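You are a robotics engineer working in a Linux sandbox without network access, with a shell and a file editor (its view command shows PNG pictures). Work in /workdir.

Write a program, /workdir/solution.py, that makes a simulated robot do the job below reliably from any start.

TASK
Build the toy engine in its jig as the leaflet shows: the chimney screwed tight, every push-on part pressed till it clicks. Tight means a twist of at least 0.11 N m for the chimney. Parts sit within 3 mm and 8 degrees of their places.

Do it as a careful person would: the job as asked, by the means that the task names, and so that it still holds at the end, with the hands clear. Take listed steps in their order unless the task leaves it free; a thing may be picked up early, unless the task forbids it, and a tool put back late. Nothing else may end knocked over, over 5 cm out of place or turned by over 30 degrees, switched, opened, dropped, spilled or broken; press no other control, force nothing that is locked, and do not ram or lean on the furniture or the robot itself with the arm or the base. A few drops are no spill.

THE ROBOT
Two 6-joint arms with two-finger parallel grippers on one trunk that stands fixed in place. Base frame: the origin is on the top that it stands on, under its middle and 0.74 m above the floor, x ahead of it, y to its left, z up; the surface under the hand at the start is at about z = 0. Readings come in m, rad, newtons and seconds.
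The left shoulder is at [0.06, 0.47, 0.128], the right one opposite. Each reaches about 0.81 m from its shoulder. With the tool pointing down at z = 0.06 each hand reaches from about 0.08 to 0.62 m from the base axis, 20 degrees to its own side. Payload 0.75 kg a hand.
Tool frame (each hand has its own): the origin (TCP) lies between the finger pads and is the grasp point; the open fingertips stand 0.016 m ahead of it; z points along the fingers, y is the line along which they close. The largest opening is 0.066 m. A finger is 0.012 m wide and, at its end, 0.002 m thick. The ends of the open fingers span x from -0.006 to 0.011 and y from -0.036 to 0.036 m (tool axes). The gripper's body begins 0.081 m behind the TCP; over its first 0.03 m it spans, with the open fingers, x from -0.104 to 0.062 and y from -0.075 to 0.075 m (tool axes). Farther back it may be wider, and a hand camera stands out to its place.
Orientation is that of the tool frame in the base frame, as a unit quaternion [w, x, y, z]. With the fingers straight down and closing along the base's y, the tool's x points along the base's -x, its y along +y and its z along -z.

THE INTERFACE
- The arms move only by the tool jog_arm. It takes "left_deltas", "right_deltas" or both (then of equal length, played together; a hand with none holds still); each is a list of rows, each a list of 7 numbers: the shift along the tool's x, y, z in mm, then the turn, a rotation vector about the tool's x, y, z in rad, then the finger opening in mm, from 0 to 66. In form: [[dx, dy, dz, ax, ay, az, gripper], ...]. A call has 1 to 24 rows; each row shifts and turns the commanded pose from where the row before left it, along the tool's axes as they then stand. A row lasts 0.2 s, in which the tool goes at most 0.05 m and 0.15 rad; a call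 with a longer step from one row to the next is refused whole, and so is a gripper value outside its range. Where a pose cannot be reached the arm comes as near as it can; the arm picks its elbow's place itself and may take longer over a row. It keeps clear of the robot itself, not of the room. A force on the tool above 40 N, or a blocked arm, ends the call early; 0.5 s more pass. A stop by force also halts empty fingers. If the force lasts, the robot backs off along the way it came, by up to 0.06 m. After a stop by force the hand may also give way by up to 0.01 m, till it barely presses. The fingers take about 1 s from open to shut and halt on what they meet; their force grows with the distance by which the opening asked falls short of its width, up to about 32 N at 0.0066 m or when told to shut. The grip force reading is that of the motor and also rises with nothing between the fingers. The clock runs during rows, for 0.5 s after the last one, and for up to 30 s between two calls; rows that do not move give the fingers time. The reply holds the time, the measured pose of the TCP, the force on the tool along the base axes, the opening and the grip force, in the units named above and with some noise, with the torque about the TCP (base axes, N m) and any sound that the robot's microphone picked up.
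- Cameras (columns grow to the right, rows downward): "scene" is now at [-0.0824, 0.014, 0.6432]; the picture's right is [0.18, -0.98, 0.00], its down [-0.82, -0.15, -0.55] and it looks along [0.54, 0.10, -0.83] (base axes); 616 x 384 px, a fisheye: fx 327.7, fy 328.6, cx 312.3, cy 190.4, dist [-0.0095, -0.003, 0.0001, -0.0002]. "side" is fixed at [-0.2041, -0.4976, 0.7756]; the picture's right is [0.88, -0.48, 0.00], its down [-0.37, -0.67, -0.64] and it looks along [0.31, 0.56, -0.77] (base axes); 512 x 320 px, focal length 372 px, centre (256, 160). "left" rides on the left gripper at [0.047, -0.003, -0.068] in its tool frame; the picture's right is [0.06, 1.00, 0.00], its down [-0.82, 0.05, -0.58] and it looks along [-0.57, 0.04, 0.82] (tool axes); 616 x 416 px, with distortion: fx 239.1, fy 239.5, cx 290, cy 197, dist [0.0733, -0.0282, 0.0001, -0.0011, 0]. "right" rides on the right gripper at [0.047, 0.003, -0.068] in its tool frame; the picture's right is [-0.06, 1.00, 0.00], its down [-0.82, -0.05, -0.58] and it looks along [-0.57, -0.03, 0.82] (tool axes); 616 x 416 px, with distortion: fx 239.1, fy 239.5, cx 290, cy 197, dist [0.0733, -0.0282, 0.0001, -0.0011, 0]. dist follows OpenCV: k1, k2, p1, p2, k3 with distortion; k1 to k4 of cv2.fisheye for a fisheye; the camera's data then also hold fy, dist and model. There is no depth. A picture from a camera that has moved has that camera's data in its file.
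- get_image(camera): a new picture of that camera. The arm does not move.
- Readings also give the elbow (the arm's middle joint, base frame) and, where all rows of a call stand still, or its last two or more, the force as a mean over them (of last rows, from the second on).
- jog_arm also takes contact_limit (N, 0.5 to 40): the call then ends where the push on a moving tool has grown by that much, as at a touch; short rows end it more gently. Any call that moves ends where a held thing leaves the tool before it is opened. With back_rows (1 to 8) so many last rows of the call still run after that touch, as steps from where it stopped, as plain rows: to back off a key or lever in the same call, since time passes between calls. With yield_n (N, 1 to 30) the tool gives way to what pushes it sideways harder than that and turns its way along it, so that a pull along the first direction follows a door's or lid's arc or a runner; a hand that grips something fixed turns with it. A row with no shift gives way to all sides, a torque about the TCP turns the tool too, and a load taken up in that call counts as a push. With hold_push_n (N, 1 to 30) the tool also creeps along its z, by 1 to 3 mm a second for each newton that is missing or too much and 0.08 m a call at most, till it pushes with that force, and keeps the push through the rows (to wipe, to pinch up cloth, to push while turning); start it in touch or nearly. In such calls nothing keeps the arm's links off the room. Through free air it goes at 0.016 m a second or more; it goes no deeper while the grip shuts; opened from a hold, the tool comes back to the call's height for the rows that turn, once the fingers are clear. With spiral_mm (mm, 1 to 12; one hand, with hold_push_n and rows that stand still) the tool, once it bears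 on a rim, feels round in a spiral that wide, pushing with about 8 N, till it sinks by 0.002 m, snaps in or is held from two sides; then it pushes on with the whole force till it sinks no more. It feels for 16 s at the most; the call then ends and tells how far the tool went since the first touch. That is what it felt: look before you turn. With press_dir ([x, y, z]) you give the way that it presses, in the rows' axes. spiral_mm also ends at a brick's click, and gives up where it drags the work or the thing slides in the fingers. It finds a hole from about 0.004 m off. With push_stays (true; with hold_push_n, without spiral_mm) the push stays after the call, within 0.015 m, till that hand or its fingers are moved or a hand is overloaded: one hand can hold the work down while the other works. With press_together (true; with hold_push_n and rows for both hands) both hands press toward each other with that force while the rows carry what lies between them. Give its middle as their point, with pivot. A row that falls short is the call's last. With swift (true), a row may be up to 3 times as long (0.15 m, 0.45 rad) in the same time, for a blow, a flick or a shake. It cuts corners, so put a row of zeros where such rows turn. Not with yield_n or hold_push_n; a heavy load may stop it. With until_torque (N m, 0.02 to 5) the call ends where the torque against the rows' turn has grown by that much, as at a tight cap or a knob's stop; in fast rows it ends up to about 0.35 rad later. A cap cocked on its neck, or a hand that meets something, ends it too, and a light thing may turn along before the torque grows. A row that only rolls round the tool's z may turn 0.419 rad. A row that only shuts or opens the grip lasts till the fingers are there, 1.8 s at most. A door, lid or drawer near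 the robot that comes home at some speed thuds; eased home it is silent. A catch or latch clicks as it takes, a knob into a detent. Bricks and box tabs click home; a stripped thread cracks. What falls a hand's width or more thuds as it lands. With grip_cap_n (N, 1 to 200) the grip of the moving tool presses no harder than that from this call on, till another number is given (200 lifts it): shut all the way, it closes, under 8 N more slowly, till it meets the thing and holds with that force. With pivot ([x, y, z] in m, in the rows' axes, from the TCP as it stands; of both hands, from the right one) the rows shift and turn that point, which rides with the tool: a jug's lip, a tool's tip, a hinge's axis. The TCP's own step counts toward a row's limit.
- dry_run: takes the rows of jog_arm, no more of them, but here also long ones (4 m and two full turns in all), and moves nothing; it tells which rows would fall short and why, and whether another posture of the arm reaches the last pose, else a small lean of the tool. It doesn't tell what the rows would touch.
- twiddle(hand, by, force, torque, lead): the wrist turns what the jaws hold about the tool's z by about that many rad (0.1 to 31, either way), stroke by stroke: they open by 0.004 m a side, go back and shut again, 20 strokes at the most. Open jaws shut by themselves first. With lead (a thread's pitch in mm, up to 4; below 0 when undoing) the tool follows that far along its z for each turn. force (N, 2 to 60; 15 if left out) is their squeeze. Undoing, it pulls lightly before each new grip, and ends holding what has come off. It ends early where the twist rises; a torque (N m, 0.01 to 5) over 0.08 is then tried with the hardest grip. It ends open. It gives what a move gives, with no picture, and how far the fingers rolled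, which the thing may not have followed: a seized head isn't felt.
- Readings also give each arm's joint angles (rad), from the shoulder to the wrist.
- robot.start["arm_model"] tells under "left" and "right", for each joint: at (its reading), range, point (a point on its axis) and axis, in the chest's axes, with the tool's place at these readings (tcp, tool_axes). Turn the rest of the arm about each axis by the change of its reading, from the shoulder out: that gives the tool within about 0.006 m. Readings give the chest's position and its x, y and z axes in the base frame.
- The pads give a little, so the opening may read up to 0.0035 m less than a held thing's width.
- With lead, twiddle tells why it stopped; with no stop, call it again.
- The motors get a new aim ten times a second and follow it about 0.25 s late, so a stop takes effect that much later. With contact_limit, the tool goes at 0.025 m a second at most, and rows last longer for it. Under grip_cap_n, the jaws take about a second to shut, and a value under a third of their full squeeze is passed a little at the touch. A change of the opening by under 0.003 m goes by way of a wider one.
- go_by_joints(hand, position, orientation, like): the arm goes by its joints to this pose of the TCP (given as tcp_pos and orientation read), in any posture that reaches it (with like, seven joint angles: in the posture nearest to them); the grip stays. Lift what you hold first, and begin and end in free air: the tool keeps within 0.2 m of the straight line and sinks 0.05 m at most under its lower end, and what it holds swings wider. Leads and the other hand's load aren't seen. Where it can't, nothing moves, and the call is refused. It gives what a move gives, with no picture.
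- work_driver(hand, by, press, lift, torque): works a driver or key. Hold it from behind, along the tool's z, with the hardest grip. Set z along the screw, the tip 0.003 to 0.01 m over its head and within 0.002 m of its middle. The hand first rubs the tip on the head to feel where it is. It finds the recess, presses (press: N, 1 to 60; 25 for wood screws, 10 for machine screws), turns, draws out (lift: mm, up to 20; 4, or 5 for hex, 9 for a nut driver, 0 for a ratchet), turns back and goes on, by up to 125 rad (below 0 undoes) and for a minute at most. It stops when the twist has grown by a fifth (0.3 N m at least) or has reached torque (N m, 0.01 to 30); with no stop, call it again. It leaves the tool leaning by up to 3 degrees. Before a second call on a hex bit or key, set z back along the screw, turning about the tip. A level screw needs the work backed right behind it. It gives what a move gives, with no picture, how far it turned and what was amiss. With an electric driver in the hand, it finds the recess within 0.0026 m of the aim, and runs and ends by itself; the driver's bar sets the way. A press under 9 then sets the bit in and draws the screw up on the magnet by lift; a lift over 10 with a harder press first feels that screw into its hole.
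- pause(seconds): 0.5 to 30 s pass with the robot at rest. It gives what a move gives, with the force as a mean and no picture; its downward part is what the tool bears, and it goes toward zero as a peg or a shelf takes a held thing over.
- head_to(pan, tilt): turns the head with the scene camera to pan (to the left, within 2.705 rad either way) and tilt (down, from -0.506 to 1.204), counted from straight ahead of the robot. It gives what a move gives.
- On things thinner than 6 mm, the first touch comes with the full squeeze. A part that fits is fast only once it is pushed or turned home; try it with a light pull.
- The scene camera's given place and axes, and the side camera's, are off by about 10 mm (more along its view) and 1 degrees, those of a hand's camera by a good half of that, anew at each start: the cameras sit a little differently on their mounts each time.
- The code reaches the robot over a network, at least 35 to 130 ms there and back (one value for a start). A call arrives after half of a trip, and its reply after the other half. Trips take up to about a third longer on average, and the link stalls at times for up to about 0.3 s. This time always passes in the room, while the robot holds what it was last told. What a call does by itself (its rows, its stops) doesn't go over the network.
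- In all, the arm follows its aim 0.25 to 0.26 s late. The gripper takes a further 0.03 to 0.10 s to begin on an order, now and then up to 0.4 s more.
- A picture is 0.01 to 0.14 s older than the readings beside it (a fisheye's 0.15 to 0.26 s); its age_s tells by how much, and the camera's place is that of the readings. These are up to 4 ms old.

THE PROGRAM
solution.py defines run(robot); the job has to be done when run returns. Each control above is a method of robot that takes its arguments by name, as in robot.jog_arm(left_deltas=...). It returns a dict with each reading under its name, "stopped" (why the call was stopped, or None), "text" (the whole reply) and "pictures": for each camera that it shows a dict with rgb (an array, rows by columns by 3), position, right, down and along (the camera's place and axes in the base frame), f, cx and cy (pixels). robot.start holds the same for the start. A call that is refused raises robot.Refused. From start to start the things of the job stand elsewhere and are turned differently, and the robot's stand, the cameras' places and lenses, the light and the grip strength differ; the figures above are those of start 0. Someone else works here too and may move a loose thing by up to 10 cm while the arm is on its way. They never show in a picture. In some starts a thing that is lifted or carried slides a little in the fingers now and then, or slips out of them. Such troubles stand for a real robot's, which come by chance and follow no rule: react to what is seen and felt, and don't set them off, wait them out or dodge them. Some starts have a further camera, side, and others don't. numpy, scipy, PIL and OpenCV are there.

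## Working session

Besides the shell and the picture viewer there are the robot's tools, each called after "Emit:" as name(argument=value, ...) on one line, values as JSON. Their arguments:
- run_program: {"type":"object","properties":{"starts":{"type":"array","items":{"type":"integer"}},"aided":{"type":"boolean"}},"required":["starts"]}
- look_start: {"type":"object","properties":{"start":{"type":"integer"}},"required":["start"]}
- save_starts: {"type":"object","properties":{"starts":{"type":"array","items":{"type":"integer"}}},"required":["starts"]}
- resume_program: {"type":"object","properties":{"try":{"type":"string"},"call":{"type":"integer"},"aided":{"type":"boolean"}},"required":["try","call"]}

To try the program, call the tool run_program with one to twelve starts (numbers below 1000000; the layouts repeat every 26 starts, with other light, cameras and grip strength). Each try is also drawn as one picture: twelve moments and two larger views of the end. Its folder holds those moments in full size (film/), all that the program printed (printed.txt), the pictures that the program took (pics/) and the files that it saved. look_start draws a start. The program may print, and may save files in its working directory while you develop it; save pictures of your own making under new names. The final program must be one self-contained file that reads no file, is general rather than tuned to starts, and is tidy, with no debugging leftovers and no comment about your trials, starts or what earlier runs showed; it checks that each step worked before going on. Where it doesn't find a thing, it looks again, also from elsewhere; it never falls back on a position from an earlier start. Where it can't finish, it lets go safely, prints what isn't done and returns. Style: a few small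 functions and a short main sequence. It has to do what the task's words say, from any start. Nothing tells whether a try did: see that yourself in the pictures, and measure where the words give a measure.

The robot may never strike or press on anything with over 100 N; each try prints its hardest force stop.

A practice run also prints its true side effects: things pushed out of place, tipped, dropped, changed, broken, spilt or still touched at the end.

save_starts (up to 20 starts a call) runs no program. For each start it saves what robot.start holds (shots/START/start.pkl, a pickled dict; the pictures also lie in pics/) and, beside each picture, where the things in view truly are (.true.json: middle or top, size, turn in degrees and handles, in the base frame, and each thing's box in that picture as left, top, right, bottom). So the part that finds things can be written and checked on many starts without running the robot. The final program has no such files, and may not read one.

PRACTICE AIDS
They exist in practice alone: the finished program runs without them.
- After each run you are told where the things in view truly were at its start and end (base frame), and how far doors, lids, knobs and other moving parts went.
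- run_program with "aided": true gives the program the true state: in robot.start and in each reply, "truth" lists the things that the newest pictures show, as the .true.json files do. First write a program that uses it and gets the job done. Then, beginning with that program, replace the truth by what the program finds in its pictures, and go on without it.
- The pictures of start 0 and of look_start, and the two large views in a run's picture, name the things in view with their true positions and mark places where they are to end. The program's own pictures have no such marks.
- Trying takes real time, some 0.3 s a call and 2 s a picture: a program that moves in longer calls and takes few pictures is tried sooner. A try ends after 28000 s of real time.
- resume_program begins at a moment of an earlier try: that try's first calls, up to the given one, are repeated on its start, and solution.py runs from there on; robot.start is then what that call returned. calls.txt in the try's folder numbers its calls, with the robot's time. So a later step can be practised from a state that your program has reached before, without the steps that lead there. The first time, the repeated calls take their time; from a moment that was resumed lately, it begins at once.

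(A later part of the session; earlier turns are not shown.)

```bash
cd /workdir && kill -- -$(cat /tmp/bash_jobs.1000/b3dd6fd7a5eb/pid); cat src/d_arm.py src/e_calibration.py src/f_bench.py
```

```text
# ---------------------------------------------------------------- the arms

JOINTS = [0, 1, 3, 4, 5, 6]
TRAIL = np.array([1.5, 11, 6, 2, 2.5, 2.5]) / 1000  # how far friction keeps each joint behind its aim (rad)
STIFFNESS = np.array([43, 265, 227, 10, 37, 10])  # N m / rad
FINGERS_DOWN = pose(turn=np.pi * Y)
PAD = flat(2.3, 0, 16)  # the middle of the fingertips in the tool's frame


class Arm:
    """One arm. Its true joint angles are the read ones plus offsets; all poses asked of it are true ones."""

    def __init__(self, robot, side):
        start, model = robot.start, robot.start['arm_model'][side]
        chest = framed(start['chest position'], *start['chest axes'])
        self.robot, self.side, self.opening, self.held, self.clicked = robot, side, 66.0, None, False
        self.axes = unit(np.array(model['axis'])[JOINTS] @ chest[:3, :3].T)
        self.pivots = carry(chest, np.array(model['point'])[JOINTS] * 1000)
        self.outward, self.elbow_room = np.sign(self.pivots[0, 1]), 40
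        self.rest, self.limits = np.array(model['at'])[JOINTS], np.array(model['range'])[JOINTS]
        self.rest_tool = chest @ framed(model['tcp'], *model['tool_axes'])
        self.given_mount = inv(self.rest_tool) @ View(start['pictures'][side]).given
        self.mount, self.offsets = self.given_mount, np.zeros(6)
        self.note(start)
        self.command = pose(self.tool[:3, 3] + 6 * Z) @ FINGERS_DOWN
        self.sag, self.trail = self.joints - self.solve(self.command, self.joints), TRAIL

    def chain(self, joints):
        """The tool's pose at these joint angles, and how each joint moves it."""
        T, axes, pivots = np.eye(4), [], []
        for axis, pivot, angle in zip(self.axes, self.pivots, joints - self.rest):
            axes.append(T[:3, :3] @ axis)
            pivots.append(carry(T, pivot))
            T = T @ pose(pivot, axis * angle) @ pose(-pivot)
        T = T @ self.rest_tool
        return T, np.c_[np.cross(axes, T[:3, 3] - pivots), axes].T

    def solve(self, target, joints):
        """The joint angles near these that give the pose, or None."""
        for _ in range(25):
            T, slopes = self.chain(joints)
            change = np.linalg.lstsq(slopes, gap(T, target), rcond=None)[0]
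            joints = joints + change / max(1, abs(change).max() / 0.4)
            if abs(change).max() < 1e-4:
                return joints
        return None

    def note(self, reply):
        w, *xyz = reply[self.side + '_orientation']
        read = pose(np.array(reply[self.side + '_tcp_pos']) * 1000, Rotation.from_quat([*xyz, w]).as_rotvec())
        rough = np.array(reply[self.side + '_joint angles'])[JOINTS]
        fine = self.solve(read, rough)
        self.joints = rough if fine is None else fine
        self.gap = reply[self.side + '_finger_gap'] * 1000
        self.twist = -read[:3, 2] @ reply[self.side + '_torque']
        self.clicked |= 'heard: snap' in reply['text']
        self.reply = reply

    @property
    def tool(self):
        return self.chain(self.joints + self.offsets)[0]

    @property
    def aim(self):
        """The read joint angles at which the arm would come to rest but for friction."""
        joints = self.solve(self.command, self.joints)
        return self.joints if joints is None else joints + self.sag

    def look(self):
        """A new picture, with the pose of the camera that took it."""
        view = View(self.robot.get_image(camera=self.side)['pictures'][self.side])
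        view.joints, view.pose, view.fingers = self.joints, self.tool @ self.mount, placed(fingers(self.gap), inv(self.mount))
        return view

    def deltas(self, poses):
        return {self.side + '_deltas': [[*unstep(inv(a) @ b).tolist(), float(self.opening)] for a, b in zip(poses, poses[1:])]}

    def send(self, aims, **options):
        """Plays these aims; tells whether they ran to their end. A stop that was not asked for is a trouble."""
        poses = [self.command]
        for aim in aims:
            poses += between(poses[-1], self.chain(aim - self.sag)[0], 48, 0.145)
        for first in range(0, len(poses) - 1, 24):
            self.note(self.robot.jog_arm(**self.deltas(poses[first:first + 25]), **options))
            stop = self.reply['stopped'] or 'out of reach' * ('out of reach' in self.reply['text'])
            if stop:
                self.command = self.chain(self.joints)[0]
                if 'grew' in stop:
                    return False
                if 'left the tool' in stop:
                    self.held = None
                raise Trouble(stop)
        self.command = poses[-1]
        return True

    def route(self, targets, pace):
        """Read joint angles along straight lines through these poses, or None where one is out of reach."""
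        T, joints, way = self.tool, self.joints + self.offsets, []
        for target in targets:
            for T in between(T, target, pace, pace / 300):
                joints = self.solve(T, joints)
                if joints is None or ((joints - self.offsets)[:, None] * (1, -1) < self.limits * (1, -1) + 0.02).any():
                    return None
                way.append(joints - self.offsets)
        return way

    def heading(self, T):
        """The tool's turn about the upright, counted so that the wrist does not pass its stop."""
        swing = np.arctan2(*(T[:3, 3] - self.pivots[0])[1::-1])
        return swing + (yaw_of(T @ FINGERS_DOWN) - swing + np.pi) % (2 * np.pi) - np.pi

    def strain(self, poses):
        """What each pose costs for a nearly straight arm, or for an elbow that sticks out past the table."""
        shoulder, elbow, _, wrist = self.pivots[1:5]
        upper, fore, hand = norm(np.diff([shoulder, elbow, wrist, self.rest_tool[:3, 3]], axis=0))
        way = np.array(poses)[:, :3] @ (0, 0, -hand, 1) - shoulder
        span, level = norm(way), norm(way[:, :2])
        rise = np.arctan2(way[:, 2], level) + np.arccos(np.clip((upper ** 2 + span ** 2 - fore ** 2) / (2 * upper * span), -1, 1))
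        out = self.outward * upper * np.cos(rise) * way[:, 1] / level - self.elbow_room
        return np.maximum(out + 35, 0) ** 2 / 25 + np.where(out > 0, np.inf, 0) + np.maximum(span + 20 - upper - fore, 0) ** 2 / 5

    def allows(self, targets):
        """Whether the arm can pass through these poses without meeting the robot."""
        way = self.route(targets, 120)
        if way is None or len(way) > 24:
            return False
        poses = [self.command, *[self.chain(joints - self.sag)[0] for joints in way]]
        return 'would fall short' not in self.robot.dry_run(**self.deltas(poses))['text']

    def go(self, *targets, pace=35, free=True):
        """Moves through these poses, each joint's aim leading it by as much as it trails; learns that in free air."""
        way = self.route(targets, pace)
        if way is None:
            raise Trouble('out of reach')
        before = [self.joints, *way][-min(len(way) + 1, 3)]
        moves = np.diff([self.joints, *way], axis=0)
        sense = np.clip(np.where(abs(moves) > 0.001, moves, way - self.joints) / 0.001, -1, 1)
        aims = list(way + sense * self.trail)
        self.send(aims + aims[-1:] * 2)
        if free:
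            lag, moved = aims[-1] - self.joints, self.joints - before
            sense = np.sign(np.where(abs(moved) > 0.002, moved, lag))
            excess = lag - np.where(abs(moved) > 0.002, sense * self.trail, lag.clip(-self.trail, self.trail))
            self.sag = self.sag - 0.6 * excess
            self.trail = (self.trail + 0.1 * sense * excess * (pace < 10)).clip(0.5 * TRAIL, 1.6 * TRAIL)

    def ease(self, target, within=(0.5, 0.6, 1.5)):
        """Creeps to a pose nearby till it is within so many mm."""
        for _ in range(5):
            if (abs(gap(self.tool, target)) > np.r_[within, [0.6 * DEG] * 3]).any():
                self.go(target, pace=4)

    def grip(self, opening):
        self.opening = min(opening, 66)
        self.send([self.aim] * 3)

    def push(self, force):
        """Bears down with this force (N) and none sideways, by aiming the soft joints beyond where they are."""
        torque = self.chain(self.joints + self.offsets)[1][2] * -force / 1000
        aim = self.joints + torque / STIFFNESS + self.trail * np.clip(torque, -1, 1)
        self.send([*np.linspace(self.aim, aim, 5)[1:], aim, aim])


# ---------------------------------------------------------------- calibration

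JOINT_ERRORS = np.array([0.7, 0.5, 0.7, 2, 2, 2.5]) * DEG


def calibrate(arms, jig, sightings):
    """Sets the arms' joint offsets and camera mounts that explain the sightings best; gives the jig's pose.

    A sighting is an arm, its read joint angles (None for its own fingers), a fitted pose and that pose's doubt.
    """
    usual = np.r_[30, 30, 1, 0.002, 0.002, 0.1, np.tile(np.r_[JOINT_ERRORS, [5] * 3, [0.6 * DEG] * 3], len(arms))]
    errors = np.zeros(len(usual))
    for round_ in range(8):
        rows, misses = [np.diag(1 / usual)], [errors / usual]
        for arm, joints, seen, doubt in sightings:
            own, slopes = 6 + 12 * arms.index(arm), np.zeros((6, len(usual)))
            T = arm.given_mount @ step(errors[own + 6:own + 12]) @ seen
            slopes[:, own + 6:own + 12] = adjoint(inv(seen))
            if joints is not None:
                tool, by_joint = arm.chain(joints + errors[own:own + 6])
                slopes[:, :6] = -np.eye(6)
                slopes[:, own:own + 6] = adjoint(inv(T) @ pose(turn=-unstep(tool)[3:])) @ by_joint
                T = inv(jig @ step(errors[:6])) @ tool @ T
            scale = inv(np.linalg.cholesky(doubt))
            if round_ > 2:
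                scale /= np.sqrt(1 + (norm(scale @ unstep(T)) / 4) ** 2)
            rows.append(scale @ slopes)
            misses.append(scale @ unstep(T))
        errors -= np.linalg.lstsq(np.vstack(rows), np.concatenate(misses), rcond=None)[0]
    for arm, own in zip(arms, errors[6:].reshape(-1, 12)):
        arm.offsets, arm.mount = own[:6], arm.given_mount @ step(own[6:])
    return jig @ step(errors[:6])


def viewpoint(arm, point, distance, yaw=0, pitch=0, roll=0):
    """A tool pose from which the hand's camera sees a point between the fingers (angles in degrees)."""
    T = (flat(0, 0, 0, (yaw - 90) * arm.outward * DEG) @ pose(turn=-pitch * DEG * Y)
         @ pose(turn=-roll * arm.outward * DEG * X) @ FINGERS_DOWN)
    T[:3, 3] = point - T[:3, :3] @ (arm.mount[:3, 3] + distance * unit(np.array([-0.42, 0, 0.9])))
    return T


def learn_arm(bench, arm, first_guess, sightings):
    """Looks at the jig from many sides to learn where the hand and its camera truly are."""
    good = 0
    for *angles, roll in ((270, 0, 0, 0), (250, 30, 8, 0), (250, -30, 8, 0), (280, 0, 25, 0), (220, 0, -18, 0),
                          (220, 0, 0, 18), (220, 0, 0, -14), (170, 0, 0, 0)):
        if not bench.visit(arm, [viewpoint(arm, bench.jig[:3, 3], *angles, roll + more) for more in (0, 8, 16, 26)]):
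            continue
        view = arm.look()
        guess, doubt = bench.jig, doubt_at(bench.jig, view.pose, 4, 2 if good < 3 else 1)
        if not good:
            for _, found in Looks(alone('jig')).find(view, bench.jig[:3, 3], 80, count=1):
                guess = found @ flat(0, 0, 0, np.pi * (found[:2, 0] @ guess[:2, 0] < 0))
            doubt = spread((8, 8, 12), (3, 3, 4))
        fit = Fit(view, alone('jig'), inv(view.pose) @ guess, doubt, view.fingers)
        say('jig', angles, fit.quality)
        if fit.quality > 0.55:
            good += 1
            sightings.append((arm, view.joints, fit.pose, 2 * fit.doubt + doubt_at(bench.jig, view.pose, 0.7, 0.15)))
            if good > 3:
                fit = Fit(view, fingers(66), inv(arm.mount), doubt_at(arm.tool, view.pose, 2, 0.3))
                sightings += [(arm, None, fit.pose, 9 * fit.doubt + spread(0.3, 0.3))] * bool(fit.quality > 0.5)
            bench.jig = calibrate(bench.arms, first_guess, sightings)
    say('learnt', six(bench.jig), arm.offsets / DEG, six(inv(arm.given_mount) @ arm.mount))
    if good < 5:
        raise Trouble(f'the {arm.side} hand does not see the jig well enough')


# ---------------------------------------------------------------- the work place

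HAND = np.vstack([Shape([solid], 14).points for solid in (
    box(DARK, (-24, 24), (-75, 75), (-111, -81)), box(DARK, (-112, -20), (-22, 22), (-150, -95)),
    box(DARK, (20, 62), (-14, 14), (-90, -60)), box(DARK, (-40, 40), (-40, 40), (-230, -111)))])
FINGER = Shape([(DARK, np.vstack([box(DARK, (-4, 8.5), (0, 2), [16])[1], box(DARK, (-19, 25), (0, 30), [-40])[1]]))], 5).points
HEAD_TURNS = ((0, 1.2), (0.8, 1.1), (-0.8, 1.1), (0, 0.8), (2, 1.2), (-2, 1.2))


def seat_of(part):
    return flat(part.seat[0], 0, part.seat[1])


@cache
def looks(name, rest):
    return Looks(alone(name, rests(name)[rest]))


class Bench:
    """The robot, and what it knows of the things round it."""

    def __init__(self, robot):
        self.robot, self.arms = robot, [Arm(robot, 'left'), Arm(robot, 'right')]
        self.jig = self.engine = self.table = None
        self.todo, self.loose, self.fallen, self.built = WORKS + BODY, {}, set(), []
        self.fixtures = alone('post') + [(SHAPES['shoulder'], flat(*arm.pivots[0, :2])) for arm in self.arms]

    def others(self, but=None):
        """All things that stand about, as (shape, pose) pairs."""
        loose = [(SHAPES[part.name], T) for part, T in self.loose.items() if part != but]
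        return self.fixtures + loose + placed(self.built, self.engine)

    def room(self, arm, poses, opening, but=None):
        """How near the hand, with what it holds, comes to anything at each of these poses."""
        points = [HAND, FINGER + (0, opening / 2, 0), FINGER * (1, -1, 1) - (0, opening / 2, 0)]
        if arm.held is not None and but is None:
            load = SHAPES[self.todo[0].name].points
            for swing in (-0.2, 0.2):
                points.append(carry(turned(PAD, swing * Y) @ inv(PAD) @ arm.held, load[::len(load) // 120 + 1]))
        points = np.array([carry(T, np.vstack(points)) for T in poses])
        return np.minimum(clearance(points, self.others(but)).min(1), points[:, :len(HAND), 2].min(1) + 2)

    def plan(self, arm, target, then=()):
        """The way up, across and down to a pose that keeps clearest of everything and allows what comes then."""
        start, ways = arm.tool, []
        spin = (arm.heading(target) - arm.heading(start)) / 2 * Z
        for height in (0, 75, 95, 120, 150, 190, 240):
            first, last = (raised(T, max(height - T[2, 3], 0)) for T in (start, target))
            half = gap(turned(first, spin), turned(last, -spin)) / 2
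            middle = pose(half[:3]) @ turned(turned(first, spin), half[3:])
            away = unit((middle[:3, 3] - arm.pivots[0]) * (1, 1, 0))
            for aside in (0 * X, half[:3] * (1, -1, 0), half[:3] * (-1, 1, 0), 60 * X, -60 * X, 50 * away, 110 * away):
                way = [first, pose(aside) @ middle, last, target]
                poses = [T for a, b in zip([start, *way], way) for T in between(a, b, 15, 0.12)]
                strain = arm.strain(poses)[2:].sum() / 4
                if strain < np.inf:
                    crowding = np.maximum(22 - self.room(arm, poses, max(arm.opening, arm.gap)), 0)
                    ways.append((-len(poses) - strain - (crowding ** 2).sum() / 8, way))
        return next((way for _, way in best_first(ways)[:6] if arm.allows([*way, *then])), None)

    def travel(self, arm, target):
        way = self.plan(arm, target)
        if way is None:
            raise Trouble('no clear way')
        say('way', [T[:3, 3].round() for T in way])
        arm.go(*way)

    def visit(self, arm, targets):
        """Goes to the first of these poses that is free and can be reached; tells whether there was one."""
        for target in targets:
            way = self.room(arm, [target], 66)[0] > 15 and self.plan(arm, target)
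            if way:
                arm.go(*way)
                return True
        return False

    def park(self, arm):
        """Takes the hand out of the way, and out of the view of the head's camera."""
        target = flat(250, 440 * arm.outward, 140, -90 * DEG * arm.outward) @ FINGERS_DOWN
        if self.jig is None:
            arm.go(flat(240, arm.tool[1, 3], 200) @ FINGERS_DOWN, target)
        elif norm(gap(arm.tool, target)[:3]) > 60:
            self.travel(arm, target)

    def head_views(self):
        """Pictures from the head in one direction after another, set right by the jig once that is known."""
        for arm in self.arms:
            self.park(arm)
        for pan, tilt in HEAD_TURNS:
            self.robot.head_to(pan=pan, tilt=tilt)
            view = View(self.robot.get_image(camera='scene')['pictures']['scene'])
            if self.jig is not None:
                group = alone('jig') + placed(self.built, flat(0, 0, BED))
                fit = Fit(view, group, inv(view.pose) @ self.jig, doubt_at(self.jig, view.pose, (10, 10, 15), 1))
                say('anchor', fit.quality, six(inv(view.pose) @ self.jig @ inv(fit.pose)))
                view.pose = self.jig @ inv(fit.pose) if fit.quality > 0.35 else view.pose
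            yield view

    def find(self, group, least, bias=0.08):
        """Where a large thing stands, and the picture that shows it; None if no picture does."""
        for view in self.head_views():
            middle, heading = (np.zeros(3), 0) if self.jig is None else (self.jig[:3, 3], yaw_of(self.jig))
            for score, T in Looks(group).find(view, middle, 520, heading, bias)[:1]:
                say('large', score, six(T))
                if score > least:
                    return T, view
        return None, None

    def find_jig(self):
        """The jig's front is the end with the red arrow."""
        T, view = self.find(alone('jig'), 0.25)
        if T is None:
            raise Trouble('the jig is not to be seen')
        arrow = np.array([[(end * x, y, 5.4) for x in (98, 101, 104) for y in (-3, 0, 3)] for end in (1, -1)])
        redness = sample(view.tints, view.project(carry(inv(view.pose) @ T, arrow)))[..., 0].max(1)
        say('arrow', redness)
        self.jig = T @ flat(0, 0, 0, np.pi * redness.argmax())

    def find_table(self):
        """The table's outline, which also tells how far the elbows may stick out."""
        view = next(self.head_views())
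        grid = np.stack(np.meshgrid(np.arange(-700, 700, 10), np.arange(-900, 900, 10), [0]), -1)[:, :, 0]
        points = carry(inv(view.pose), grid)
        table = (sample(view.like(TABLE), view.project(points)) > 0.3) & view.shows(points)
        table = grid[cv2.morphologyEx(table.astype(np.uint8), cv2.MORPH_OPEN, np.ones((3, 3))) > 0, :2]
        self.table = ConvexHull(table).equations
        for arm in self.arms:
            arm.elbow_room = np.percentile(arm.outward * (table[:, 1] - arm.pivots[0, 1]), 99.7) - 85
            say('elbow room', arm.elbow_room)

    def find_fixtures(self):
        """The leaflet on its stand, and the rack with the wheelsets."""
        self.fixtures = self.fixtures[:3] + alone('jig', self.jig)
        leaflet, _ = self.find(alone('leaflet'), 0.2, bias=1)
        rack, _ = self.find(alone('rack') + [(SHAPES[part.name], flat(x, 0, RACK)) for part, x in SLOTS.items()], 0.1)
        if leaflet is not None:
            self.fixtures += alone('leaflet', leaflet)
        if rack is not None:
            rack = rack @ flat(0, 0, 0, np.pi * (rack[:2, 0] @ self.jig[:2, 0] < 0))
            self.fixtures += alone('rack', rack)
            self.loose = {part: rack @ flat(x, 0, RACK) for part, x in SLOTS.items()}

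    def spot(self, view, part, middle, radius):
        """Where a part may lie on the table in a picture, as (score, pose) pairs: upright, unless it has fallen."""
        return best_first((score, T @ rest) for i, rest in enumerate(rests(part.name)[:None if part in self.fallen else 1])
                          for score, T in looks(part.name, i).find(view, middle, radius, yaw_of(self.jig)))

    def survey(self, wanted):
        """Finds anew the parts on the table, the large ones first, looking round till the wanted one is among them."""
        self.loose = {part: T for part, T in self.loose.items() if part in SLOTS and part not in self.fallen}
        for view in self.head_views():
            for part in sorted(set(self.todo) - set(self.loose), key=lambda part: (-np.ptp(SHAPES[part.name].corners, axis=0).prod(), part)):
                for score, T in self.spot(view, part, self.jig[:3, 3], 520):
                    if score > 0.1 and clearance(carry(T, [middle_of(part.name)]), self.others())[0] > 6:
                        say('survey', part.name, score, six(T))
                        self.loose[part] = T
                        break
            if wanted in self.loose:
                return
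            self.fallen.add(wanted)
        raise Trouble('it is not to be seen')
```

```bash
cd /workdir && cat src/g_work.py src/h_main.py; cat dev/hooks.py dev/build.py dev/drop.py
```

```text
# ---------------------------------------------------------------- picking up and putting down

# A way to take hold of a part: the part's pose, the tool's pose in its frame, its width between the fingers,
# and whether it can be put on like that.
Grasp = namedtuple('Grasp', 'part tool width final')
JAWS = np.array(list(product((-2, 2.3, 6.5), np.arange(-60, 60.1), range(-8, 17, 4))))


def final_tool(part, lean):
    """The tool's pose in the part's frame as it puts the part on; the chimney is held on the wrist's axis."""
    (x, z), facing = part.hold, np.pi * (part in BODY)
    tool = pose((x, 0, z + abs(lean) / 15), lean * DEG * Y) @ flat(0, 0, 0, facing) @ FINGERS_DOWN @ inv(PAD)
    return tool @ flat(PAD[0, 3] * (part.name == 'chimney'), 0)


def final_grasps(bench, arm, part, where):
    """(merit, grasp) for holding the part so that it can go straight on."""
    for (rank, lean), T in product(enumerate(part.leans), where @ twins(part.name)):
        tool, seat = final_tool(part, lean), bench.engine @ seat_of(part)
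        turn = gap(seat @ tool, T @ tool)[3:]
        if tilt_of(T @ tool @ FINGERS_DOWN) < 35 * DEG and abs(T[2, 1]) < 0.35:
            strain = arm.strain([raised(seat @ tool, max(part.hover + 8, 55))])[0]
            yield 25 - 2 * rank - strain - 6 * norm(turn[:2]) - 30 * abs(T[2, 1]) - abs(turn[2]), Grasp(T, tool, part.width, True)


def other_grasps(part, where):
    """(merit, grasp) for holding the part anyhow, to stand it elsewhere: the more from its top the better."""
    where = max(where @ twins(part.name), key=lambda T: T[2, 2] - 2 * abs(T[2, 1]))
    middle, lowest = carry(where, middle_of(part.name)), carry(where, SHAPES[part.name].corners)[:, 2].min()
    for across, lean in product([*where[:3, :3].T, *-where[:3, :3].T], (0, -15, 15, -30, 30, -39, 44)):
        down = unit(across * across[2] - Z)
        if abs(across[2]) < 0.5:
            T = framed(middle / 1000, np.cross(across, down), across, down) @ pose(turn=-lean * DEG * Y)
            tool = inv(where) @ T @ flat(0, 0, min(10, (middle[2] - lowest - 3 - abs(lean) / 12) / -T[2, 2])) @ inv(PAD)
            inside = JAWS[clearance(carry(tool, JAWS), alone(part.name), 1) < 0.5, 1]
            if len(inside) and np.ptp(inside) < 59:
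                slant = tilt_of(tool @ FINGERS_DOWN) / DEG
                tool = tool @ flat(0, (inside.min() + inside.max()) / 2)
                yield -abs(lean) / 10 - slant / 10 - max(slant - 40, 0) / 2, Grasp(where, tool, np.ptp(inside), False)


def cramp(bench, arm, T, opening, part):
    """How awkward it is for the hand to come to this pose along its fingers."""
    poses = [T, T @ flat(0, 0, -35), T @ flat(0, 0, -70), raised(T, 50)]
    return arm.strain(poses).max() + max(10 - bench.room(arm, poses, min(opening, 66), part).min(), 0) ** 2 / 2


def hover_over(bench, arm, part):
    """Brings the open hand before the part, for the best grasp that the arm can take."""
    grasps = best_first([*final_grasps(bench, arm, part, bench.loose[part]), *other_grasps(part, bench.loose[part])])
    grasps = best_first((merit - cramp(bench, arm, grasp.part @ grasp.tool, grasp.width + 12, part), grasp) for merit, grasp in grasps)
    for merit, grasp in [pair for pair in grasps if pair[0] > -120][:12]:
        T, arm.opening = grasp.part @ grasp.tool, min(grasp.width + 12, 66)
        way = bench.plan(arm, T @ flat(0, 0, -70), [flat(x, y, -2) @ T for x, y in ((4, 4), (4, -4), (-4, -4), (-4, 4))])
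        say('grasp', merit, grasp.final, grasp.width, six(grasp.tool @ FINGERS_DOWN), way and [T[:3, 3].round() for T in way])
        if way:
            arm.go(*way)
            bench.loose[part] = grasp.part
            return grasp
    raise Trouble('the hand cannot get at it')


def see_loose(bench, view, part, mm):
    """Sets the loose part's pose from a picture; tells whether it shows there."""
    where, tilt = bench.loose[part], 2 * mm if part in bench.fallen else 0.4
    doubt = doubt_at(where, pose(carry(where, middle_of(part.name))), (mm, mm, 1 + tilt / 3), (tilt, tilt, mm))
    fit = Fit(view, alone(part.name), inv(view.pose) @ where, doubt, seen_from(view, bench.others(part)))
    bench.loose[part] = view.pose @ fit.pose
    say('see', part.name, fit.quality, fit.count, six(inv(where) @ bench.loose[part]))
    return fit.quality > SHOWS


def look_again(bench, view, part):
    """Takes a better explanation of the picture, if there is one near where the part was thought to lie."""
    where = bench.loose[part]
    rest = np.argmax([((where @ twins(part.name))[:, 2, :3] @ R[2, :3]).max() for R in rests(part.name)])
    twin = max(where @ twins(part.name), key=lambda T: T[2, :3] @ rests(part.name)[rest][2, :3])
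    score, T = looks(part.name, rest).judge(view, flat(*twin[:2, 3], 0, yaw_of(twin @ inv(rests(part.name)[rest]))))
    found = best_first([(1.1 * score, T @ rests(part.name)[rest]), *bench.spot(view, part, where[:3, 3], 110)])
    say('near', score, [(round(score, 2), six(inv(where) @ T).round()) for score, T in found[:2]])
    if found[0][0] > 0.08:
        bench.loose[part] = min(found[0][1] @ twins(part.name), key=lambda T: norm(gap(where, T)[3:]))


def reach_for(bench, arm, part):
    """Follows the part to where it now lies, till the hand stands before it; gives the grasp."""
    for _ in range(5):
        if part not in bench.loose:
            bench.survey(part)
        grasp, view = hover_over(bench, arm, part), arm.look()
        if part not in SLOTS or part in bench.fallen:
            look_again(bench, view, part)
        if not see_loose(bench, view, part, 3):
            del bench.loose[part]
            bench.fallen.add(part)
        elif norm(gap(grasp.part, bench.loose[part]).reshape(2, 3) / ((10,), (8 * DEG,))).max() < 1:
            return grasp
    raise Trouble('it is not where it seemed to be')


def pick(bench, arm, part):
    """Picks the part up; tells whether it is held so that it can go on."""
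    grasp = reach_for(bench, arm, part)
    depth = min(-carry(inv(grasp.tool @ PAD), SHAPES[part.name].corners)[:, 2].min(), 32)
    for back in (depth + 8, 0):
        T = bench.loose[part] @ grasp.tool
        arm.go(T @ flat(0, 0, -back - 2), pace=10)
        arm.ease(T @ flat(0, 0, -back), (1, 1, 1))
        if back and not see_loose(bench, arm.look(), part, 1.5):
            raise Trouble('it has been moved')
    shift = gap(inv(grasp.tool), inv(arm.tool) @ bench.loose[part])[:3]
    arm.grip(0)
    say('gripped', arm.gap, shift)
    if not -4.5 < arm.gap - grasp.width < 3:
        raise Trouble('the fingers missed it')
    del bench.loose[part]
    arm.held = pose(shift * (1, 0, 1)) @ inv(grasp.tool)
    arm.go(raised(arm.tool, 30), pace=8)
    see_held(bench, arm, arm.look(), 1.5)
    return grasp.final


def see_held(bench, arm, view, slack):
    """Sets the held part's pose in the hand from a picture; it may have slid by about slack mm, or by much more."""
    fits = []
    for mm in (slack, 5):
        doubt = doubt_at(arm.held, PAD, (mm, 0.4, mm), (0.4, 1.5 * mm, 0.4))
        fits.append(Fit(view, alone(bench.todo[0].name), inv(arm.mount) @ arm.held, doubt, seen_from(view, bench.others()), mm > 0.5))
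        if fits[0].quality > 0.6:
            break
    fit = fits[-1] if fits[-1].quality > fits[0].quality + 0.08 else fits[0]
    say('held', [round(fit.quality, 2) for fit in fits], six(inv(arm.held) @ arm.mount @ fit.pose))
    if fit.quality < SHOWS:
        raise Trouble('it does not show in the hand')
    arm.held = arm.mount @ fit.pose


def let_go(arm):
    """Opens just enough to be free, and draws the fingers straight up."""
    arm.send([arm.joints] * 2)
    arm.held = None
    arm.grip(arm.gap + 4.5)
    start = arm.tool
    arm.go(raised(start, 18), pace=4, free=False)
    arm.go(raised(start, 40), pace=6)
    arm.opening = min(arm.gap + 16, 66)
    arm.go(raised(start, 55), pace=12)


def ways_to_stand(arm, part):
    """(merit, pose) for the held part at the origin: as near to upright as the hand's slant allows."""
    held = max(arm.held @ twins(part.name), key=lambda T: -T[2, 2])
    slant, corners = tilt_of(FINGERS_DOWN @ held), SHAPES[part.name].corners
    axis = unit(np.cross(inv(held)[:3, 2], -Z))
    for left, yaw in product({max(slant - most * DEG, 0) for most in (38, 44, 60, 75)}, (0, -25, 25, -90, 90, 180)):
        T = flat(0, 0, 0, yaw * DEG) @ pose(turn=left * axis)
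        T = raised(T, -carry(T, corners)[:, 2].min())
        drop = max(8 - carry(T @ inv(held), HAND)[:, 2].min(), 0)
        heading = (T @ twins(part.name))[:, 0, 0].max()
        yield 8 * heading - left / DEG / 4 - drop / 2, raised(T, drop), held


def put_aside(bench, arm, part):
    """Stands the held part on a free spot of the table where it is easy to take hold of."""
    corners, side, spots = SHAPES[part.name].points[::15], 1 if part in BODY else -1, []
    for (merit, T, held), x, y in product(ways_to_stand(arm, part), range(130, 300, 30), range(-120, 160, 30)):
        where = bench.jig @ flat(side * x, y) @ T
        points = carry(where, corners)
        inside = -(points[:, :2] @ bench.table[:, :2].T + bench.table[:, 2]).max()
        crowding = 30 - min(clearance(points, bench.others()).min(), inside - 15)
        spots.append((merit - crowding - arm.strain([where @ inv(held)])[0] - norm(gap(arm.tool, where)[:2]) / 100, where))
    spots = [(merit - cramp(bench, arm, where @ inv(held), arm.gap + 5, part)
              - min(cramp(bench, arm, flat(*where[:2, 3], 0, yaw_of(bench.jig)) @ rests(part.name)[0] @ final_tool(part, lean),
                          part.width + 12, part) for lean in part.leans[:2]), where) for merit, where in best_first(spots)[:250]]
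    for merit, where in best_first(spots)[:12]:
        way = bench.plan(arm, raised(where @ inv(held), 25), [where @ inv(held)])
        say('spot', merit, six(where), bool(way))
        if way:
            arm.held = held
            arm.go(*way)
            see_held(bench, arm, arm.look(), 1)
            arm.go(raised(where @ inv(arm.held), 8), pace=5)
            arm.go(raised(where @ inv(arm.held), 1), pace=3)
            if carry(where, corners)[:, 2].min() < 4:
                arm.push(3)
            bench.loose[part] = flat(*where[:2, 3], 0, yaw_of(where)) @ rests(part.name)[0]
            (bench.fallen.add if tilt_of(where) > 10 * DEG else bench.fallen.discard)(part)
            return let_go(arm)
    raise Trouble('there is no free spot for it')


# ---------------------------------------------------------------- putting the parts on

def see_engine(bench, view, mm, hidden_by):
    """Sets the engine's pose, as this hand finds it, from a picture."""
    group = bench.built + alone('jig', flat(0, 0, -BED))
    fit = Fit(view, group, inv(view.pose) @ bench.engine, doubt_at(bench.engine, view.pose, mm, 0.25), seen_from(view, hidden_by), mm > 1)
    say('engine', fit.quality, fit.count, np.sqrt(np.diag(fit.doubt))[:3], six(inv(bench.engine) @ view.pose @ fit.pose))
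    if fit.quality > 0.35:
        bench.engine = view.pose @ fit.pose


def sight(bench, arm, part, mm):
    view = arm.look()
    see_held(bench, arm, view, mm / 1.5)
    see_engine(bench, view, mm, alone(part.name, arm.tool @ arm.held))


def over_seat(bench, arm, part, height, x=0, y=0):
    """The tool's pose that holds the part so far from its seat."""
    return bench.engine @ seat_of(part) @ flat(x, y, height) @ inv(arm.held)


def off_seat(bench, part, T):
    """The shift (mm) and turn (degrees) of a part at T from its seat."""
    return unstep(inv(bench.engine @ seat_of(part)) @ T) / (1, 1, 1, DEG, DEG, DEG)


def line_up(bench, arm, part):
    """Brings the part over its seat, looking first from beside it, where it hides less of the engine."""
    aside = 32 * np.sign(bench.jig[:2, 1] @ bench.jig[:2, 3])
    bench.travel(arm, over_seat(bench, arm, part, part.hover + 8, y=aside + 10 * np.sign(aside)))
    arm.go(over_seat(bench, arm, part, part.hover, y=aside), pace=5)
    sight(bench, arm, part, 2)
    arm.go(over_seat(bench, arm, part, part.hover), pace=6)
    arm.ease(over_seat(bench, arm, part, part.hover), (1, 1, 3))
    sight(bench, arm, part, 0.7)
    for height in np.arange(part.hover - 8, part.entry + 3, -8):
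        arm.go(over_seat(bench, arm, part, height), pace=4)


def lower(bench, arm, part, x, y):
    """Lowers the part onto its seat and presses it, harder and harder while it goes in; gives the height left."""
    def left():
        return off_seat(bench, part, arm.tool @ arm.held)[2]

    arm.ease(over_seat(bench, arm, part, part.entry + 3, x, y))
    sight(bench, arm, part, 0.6)
    arm.ease(over_seat(bench, arm, part, part.entry, x, y))
    say('entry', off_seat(bench, part, arm.tool @ arm.held))
    arm.clicked = False
    for height in (part.entry - 2.5, *np.arange(part.entry - 5, -1, -7)):
        arm.go(over_seat(bench, arm, part, height, x, y), pace=3, free=False)
        say('down', height, off_seat(bench, part, arm.tool @ arm.held))
        if left() > height + 7:
            break
    for force in (4, 8, 12, 16, 20):
        arm.push(force)
        say('push', force, off_seat(bench, part, arm.tool @ arm.held), arm.reply.get(arm.side + '_mean force'))
        home = arm.clicked if part.clicks else left() < (5.5 if part.name == 'chimney' else 1.2)
        if force > 4 and (home or left() > part.entry - 3):
            break
    arm.send([arm.joints] * 3)


def insert(bench, arm, part):
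    """Tries till the part is home, each time lifting it and aiming a little elsewhere."""
    for x, y in ((0, 0), (0, 0), (0.8, 0), (-0.8, 0), (0, 0.8), (0, -0.8)):
        lower(bench, arm, part, x, y)
        sight(bench, arm, part, 1.2)
        off = off_seat(bench, part, arm.tool @ arm.held)
        say('relaxed', off, arm.clicked)
        if arm.clicked or (not part.clicks and norm(off[:2]) < 2.6 and off[2] < (7 if part.name == 'chimney' else 3.2)):
            return
        arm.go(raised(arm.tool, part.entry + 8 - off[2]), pace=4, free=False)
    raise Trouble('it does not go in')


def screw_down(bench, arm, part):
    """Turns the chimney that stands on its stud, stroke by stroke, till it is tight."""
    roll, place = np.eye(6)[5], (arm.tool @ arm.held)[:3, 3]
    x, y, _ = unit(place * (1, 1, 0)) + unit((place - arm.pivots[0]) * (1, 1, 0))
    arm.held = None
    for stroke in range(24):
        arm.grip(40)
        start = flat(*place + (part.hold[1] + 16 - min(0.3 * stroke, 4)) * Z, np.arctan2(y, x) + 70 * DEG) @ FINGERS_DOWN
        arm.go(start)
        arm.ease(start, (0.7, 0.7, 2))
        arm.grip(0)
        if abs(arm.gap - part.width) > 4.5:
            raise Trouble('the fingers missed it')
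        arm.push(4)
        aim = arm.aim
        free = arm.send([aim + roll * angle for angle in np.arange(0.06, 2.1, 0.06)], until_torque=0.12)
        say('stroke', stroke, free, arm.gap, gap(start, arm.tool)[:3], arm.twist)
        twists = [0, 0]
        while not free and len(twists) < 25:
            arm.send([arm.aim + 0.03 * roll] * 2)
            twists.append(arm.twist)
            if min(twists[-2:]) > 0.22:
                say(np.array(twists))
                return
    raise Trouble('it does not get tight')


def check_seat(bench, arm, part):
    """Looks whether the part, let go, sits in its place."""
    view, expected = arm.look(), bench.engine @ seat_of(part)
    see_engine(bench, view, 1.2, alone(part.name, expected))
    expected = bench.engine @ seat_of(part)
    fit = Fit(view, alone(part.name), inv(view.pose) @ expected, spread((1.5, 1.5, 2), 1.5), seen_from(view, bench.others()))
    off = off_seat(bench, part, view.pose @ fit.pose)
    say('SEAT', part.name, fit.quality, off)
    if fit.quality < SHOWS or norm(off[:3]) > 2.4 or norm(off[3:]) > 5:
        raise Trouble('it does not sit right')


def get_clear(bench, arm, part):
    """After a trouble: rises, and stands the part aside if it is still in the hand."""
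    if arm.held is None or arm.gap < 5:
        bench.fallen.add(part)
        return let_go(arm)
    arm.go(raised(arm.tool, 30), pace=5, free=False)
    with suppress(Trouble):
        see_held(bench, arm, arm.look(), 2)
    put_aside(bench, arm, part)


def clear_away(bench, arm):
    """Sets down what the hand still holds, on a free spot or else where it is, and parks the hand."""
    if arm.held is not None:
        with suppress(Trouble):
            get_clear(bench, arm, bench.todo[0])
    if arm.held is not None:
        with suppress(Trouble):
            arm.send(arm.route([raised(arm.tool, 18 - arm.tool[2, 3])], 4) or [], contact_limit=6)
            let_go(arm)
    with suppress(Trouble):
        bench.park(arm)


def take(bench, arm, part):
    """Picks the part up, first righting or shifting it where it lies awkwardly."""
    for _ in range(4):
        if pick(bench, arm, part):
            return
        put_aside(bench, arm, part)
    raise Trouble('it lies awkwardly')


def put_on(bench, part):
    """Does one step of the leaflet with the arm on that end of the jig, beginning again after a trouble."""
    idle, arm = sorted(bench.arms, key=lambda arm: (arm.pivots[0] @ bench.jig[:3, 0]) * (1 if part in BODY else -1))
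    bench.park(idle)
    troubles = 0
    while troubles < 6:
        try:
            if troubles:
                get_clear(bench, arm, part)
            bench.engine = raised(bench.jig, BED)
            take(bench, arm, part)
            line_up(bench, arm, part)
            insert(bench, arm, part)
            if part.name == 'chimney':
                screw_down(bench, arm, part)
            let_go(arm)
            return check_seat(bench, arm, part)
        except Trouble as trouble:
            troubles += 1
            print(f'{part.name}: {trouble}')
            say('TROUBLE', part.name, trouble, six(arm.tool), arm.gap)
    raise Trouble(f'the {part.name} could not be put on')


def get_ready(bench):
    """Finds the jig and what stands round it, and calibrates both arms on the jig."""
    bench.find_jig()
    bench.find_fixtures()
    first_guess, sightings = bench.jig, []
    for arm in bench.arms:
        learn_arm(bench, arm, first_guess, sightings)
        bench.park(arm)
    bench.find_table()
    bench.find_fixtures()


def run(robot):
    bench = Bench(robot)
    try:
        get_ready(bench)
        for part in list(bench.todo):
            checkpoint(bench)
            put_on(bench, part)
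            bench.built += alone(part.name, seat_of(part))
            bench.todo.remove(part)
        print('The engine is built.')
    except Trouble as trouble:
        print(f'Stopped: {trouble}. Not put on:', ', '.join(part.name for part in bench.todo))
    for arm in bench.arms:
        clear_away(bench, arm)
# dev-only: logging, overlays, checkpoints
import re
LOG=open('log.txt','a'); CALLS=[0]; PICS=[]; T0=time.time(); RESUME=None; CLOCK=[0]; STOP_AFTER=None
def say(*a): print('[%d]'%CALLS[0],*[np.round(x,2) if isinstance(x,(float,np.floating)) else re.sub(r'array\(|np.float64\(|\)| {2,}',' ',str(x)) for x in a],file=LOG,flush=True)
class Counting:
    def __init__(s,r): s.r=r; s.start=r.start; s.Refused=r.Refused; s.last=None
    def __getattr__(s,n):
        def call(**k):
            CALLS[0]+=1; r=getattr(s.r,n)(**k); s.last=r; CLOCK[0]=r.get('clock',CLOCK[0])
            extra=[l for l in r.get('text','').split('\n') if l.strip() and not re.match(r"(clock|(left|right)_(tcp_pos|orientation|wrist_force|mean force|torque|finger_gap|gripper_force|joint angles|elbow)|chest|head pan|(left|right) joints allow|truth|truly)",l)] if n!='get_image' else []
            extra=[l[:170] for l in extra if not l.startswith(('stops so far','hardest press'))]
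            if extra and (n!='dry_run' or 'short' in r['text']): say('  >>',n,extra)
            if n=='get_image' and 'truth' in r: PICT[0]=r['truth']
            return r
        return call
PICT=[None]
_View=View.__init__; _Fit=Fit.__init__
def _vinit(s,p):
    _View(s,p); s.rec=dict(call=CALLS[0],pic={**p,'rgb':cv2.imencode('.png',p['rgb'])[1]},fits=[],truth=PICT[0]); PICS.append(s.rec)
def _finit(s,view,group,guess,doubt,others=(),*a,**k):
    _Fit(s,view,group,guess,doubt,others,*a,**k); view.rec.update(pose=view.pose,fingers=pack(view.fingers))
    view.rec['fits'].append(dict(group=pack(group),guess=guess,doubt=doubt,others=pack(others),pose=s.pose,quality=s.quality,pixels=getattr(getattr(s,'edges',0),'pixels',None),hits=getattr(s,'hits',None)))
View.__init__=_vinit; Fit.__init__=_finit
def dump():
    with open('views.pkl','ab') as f: pickle.dump(PICS,f)
    PICS.clear()
ALL=WORKS+BODY
def checkpoint(b):
    st={k:(pack(v) if k in('fixtures','built') else {ALL.index(p):T for p,T in v.items()} if k=='loose' else [ALL.index(p) for p in v] if k in('todo','fallen') else v) for k,v in vars(b).items() if k not in('robot','arms')}
    st['arms']=[{k:v for k,v in vars(a).items() if k not in('robot','reply')} for a in b.arms]
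    pickle.dump((CALLS[0],st),open('ck_%d.pkl'%CALLS[0],'wb')); say('CHECKPOINT before',b.todo[0].name,'real %d cpu %d sim %d'%(time.time()-T0,time.process_time(),CLOCK[0])); dump()
    if STOP_AFTER is not None and len(b.built)>=STOP_AFTER: raise Trouble('dev stop')
def restore(b,robot,path):
    CALLS[0],st=pickle.load(open(glob.glob('/workdir/runs/%s*/ck_%d.pkl'%path)[0],'rb')); b.robot=robot; b.arms=[]
    for d in st.pop('arms'): a=Arm.__new__(Arm); vars(a).update(d); a.robot=robot; b.arms.append(a)
    for k,v in st.items(): setattr(b,k,unpack(v) if k in('fixtures','built') else {ALL[p]:T for p,T in v.items()} if k=='loose' else [ALL[p] for p in v] if k=='todo' else {ALL[p] for p in v} if k=='fallen' else v)
_run=run
def run(robot):
    global get_ready
    robot=Counting(robot)
    if RESUME: Bench.__init__=lambda b,r: restore(b,r,RESUME); get_ready=lambda b: None
    try: _run(robot)
    finally: say('END real %d cpu %d sim %d mem %d'%(time.time()-T0,time.process_time(),CLOCK[0],__import__('resource').getrusage(0).ru_maxrss/1000)); dump()
# build.py dev [RUN CALL] [stop=N] | final
import sys,glob,re
a=sys.argv[1:]
if a[0]=='dev':
    s="for f in ('load','hooks'): exec(open('/workdir/dev/%s.py'%f).read())\n"
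    for x in a[1:]:
        if x.startswith('stop='): s+='STOP_AFTER=%s\n'%x[5:]
    for x in a[1:]:
        if x.startswith('use='): s+="exec(open('/workdir/dev/%s.py').read())\n"%x[4:]
    r=[x for x in a[1:] if '=' not in x]
    if r: s+="RESUME=(%r,%s)\n"%tuple(r)
else:
    s=''.join(open(f).read() for f in sorted(glob.glob('/workdir/src/*.py')))
    s=re.sub(r'^ *(say|checkpoint)\(.*\n','',s,flags=re.M)
open('/workdir/solution.py','w').write(s)
# practice harness: let parts fall on purpose and record pictures of them (aided)
SEED=int(os.getcwd().split('start')[-1]); RNG=np.random.default_rng(SEED); RECS=[]
def let_fall(bench,arm,part):
    mode=RNG.integers(3)
    T=over_seat(bench,arm,part,part.hover+8); way=bench.plan(arm,T)
    poses=[P for a,b in zip([arm.tool,*way],way) for P in between(a,b,10,.1)]
    P=poses[int(len(poses)*RNG.uniform(0,1)**1.7)]
    if mode:
        for _ in range(30):
            Q=raised(turned(P,np.r_[RNG.normal(0,.6,2),RNG.normal(0,.3)]),RNG.uniform(0,20))
            if tilt_of(Q@FINGERS_DOWN)<1.1 and bench.room(arm,[Q],66)[0]>12 and arm.strain([Q])[0]<20 and arm.allows([P,Q]): P=Q; break
    bench.travel(arm,P); say('FALL',part.name,six(arm.tool@arm.held))
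    where=arm.tool@arm.held; arm.held=None; arm.grip(min(arm.gap+20,66)); arm.go(raised(arm.tool,25)); arm.grip(66)
    return where
def collect(bench,part):
    idle, arm = sorted(bench.arms, key=lambda arm: (arm.pivots[0] @ bench.jig[:3, 0]) * (1 if part in BODY else -1))
    bench.park(idle); bench.engine=raised(bench.jig,BED)
    try:
        pick(bench,arm,part); where=let_fall(bench,arm,part)
        rec=dict(name=part.name,index=ALL.index(part),where=where,views=[],others=pack(bench.others()),jig=bench.jig)
        def keep(v): v.rec.update(pose=v.pose,fingers=pack(v.fingers)); rec['views'].append({k:x for k,x in v.rec.items() if k!='fits'})
        p=where[:3,3]*(1,1,0)
        if bench.visit(arm,[viewpoint(arm,p,250,0,b,c) for b,c in((0,0),(0,15),(15,0),(-15,15),(20,25))]): keep(arm.look())
        keep(next(bench.head_views()))
        names={k for k,v in TRUE.items() if v==part.name}
        tr=[t for t in (PICT[0]['things'] if isinstance(PICT[0],dict) else PICT[0]) if t['name'] in names]
        known=[T[:3,3] for s,T in bench.others() if s is SHAPES[part.name]]
        t=max(tr,key=lambda t:min([norm(np.array(t['centre'])*1000-k) for k in known]+[999])); rec['truth']=t; say('TRUTH',t)
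        p=np.array(t['centre'])*1000
        if bench.visit(arm,[viewpoint(arm,p,165,0,b,c) for b,c in((0,0),(0,15),(15,0),(-15,15),(20,25))]): keep(arm.look())
        RECS.append(rec); pickle.dump(RECS,open('drops.pkl','wb'))
        bench.fixtures+=alone(part.name,pose(p-middle_of(part.name),t['yaw']*DEG*Z))
    except (Trouble,ValueError) as e:
        say('TROUBLE',part.name,e)
        with suppress(Trouble): let_go(arm)
def _run(robot):
    bench=Bench(robot); get_ready(bench); bench.engine=raised(bench.jig,BED); bench.survey(ALL[0])
    order=[ALL[i] for i in RNG.permutation(7)]+[ALL[7+i] for i in RNG.permutation(8)]
    for part in order:
        bench.todo.remove(part); bench.todo.insert(0,part); collect(bench,part); bench.todo.remove(part); bench.loose.pop(part,0); dump()
```

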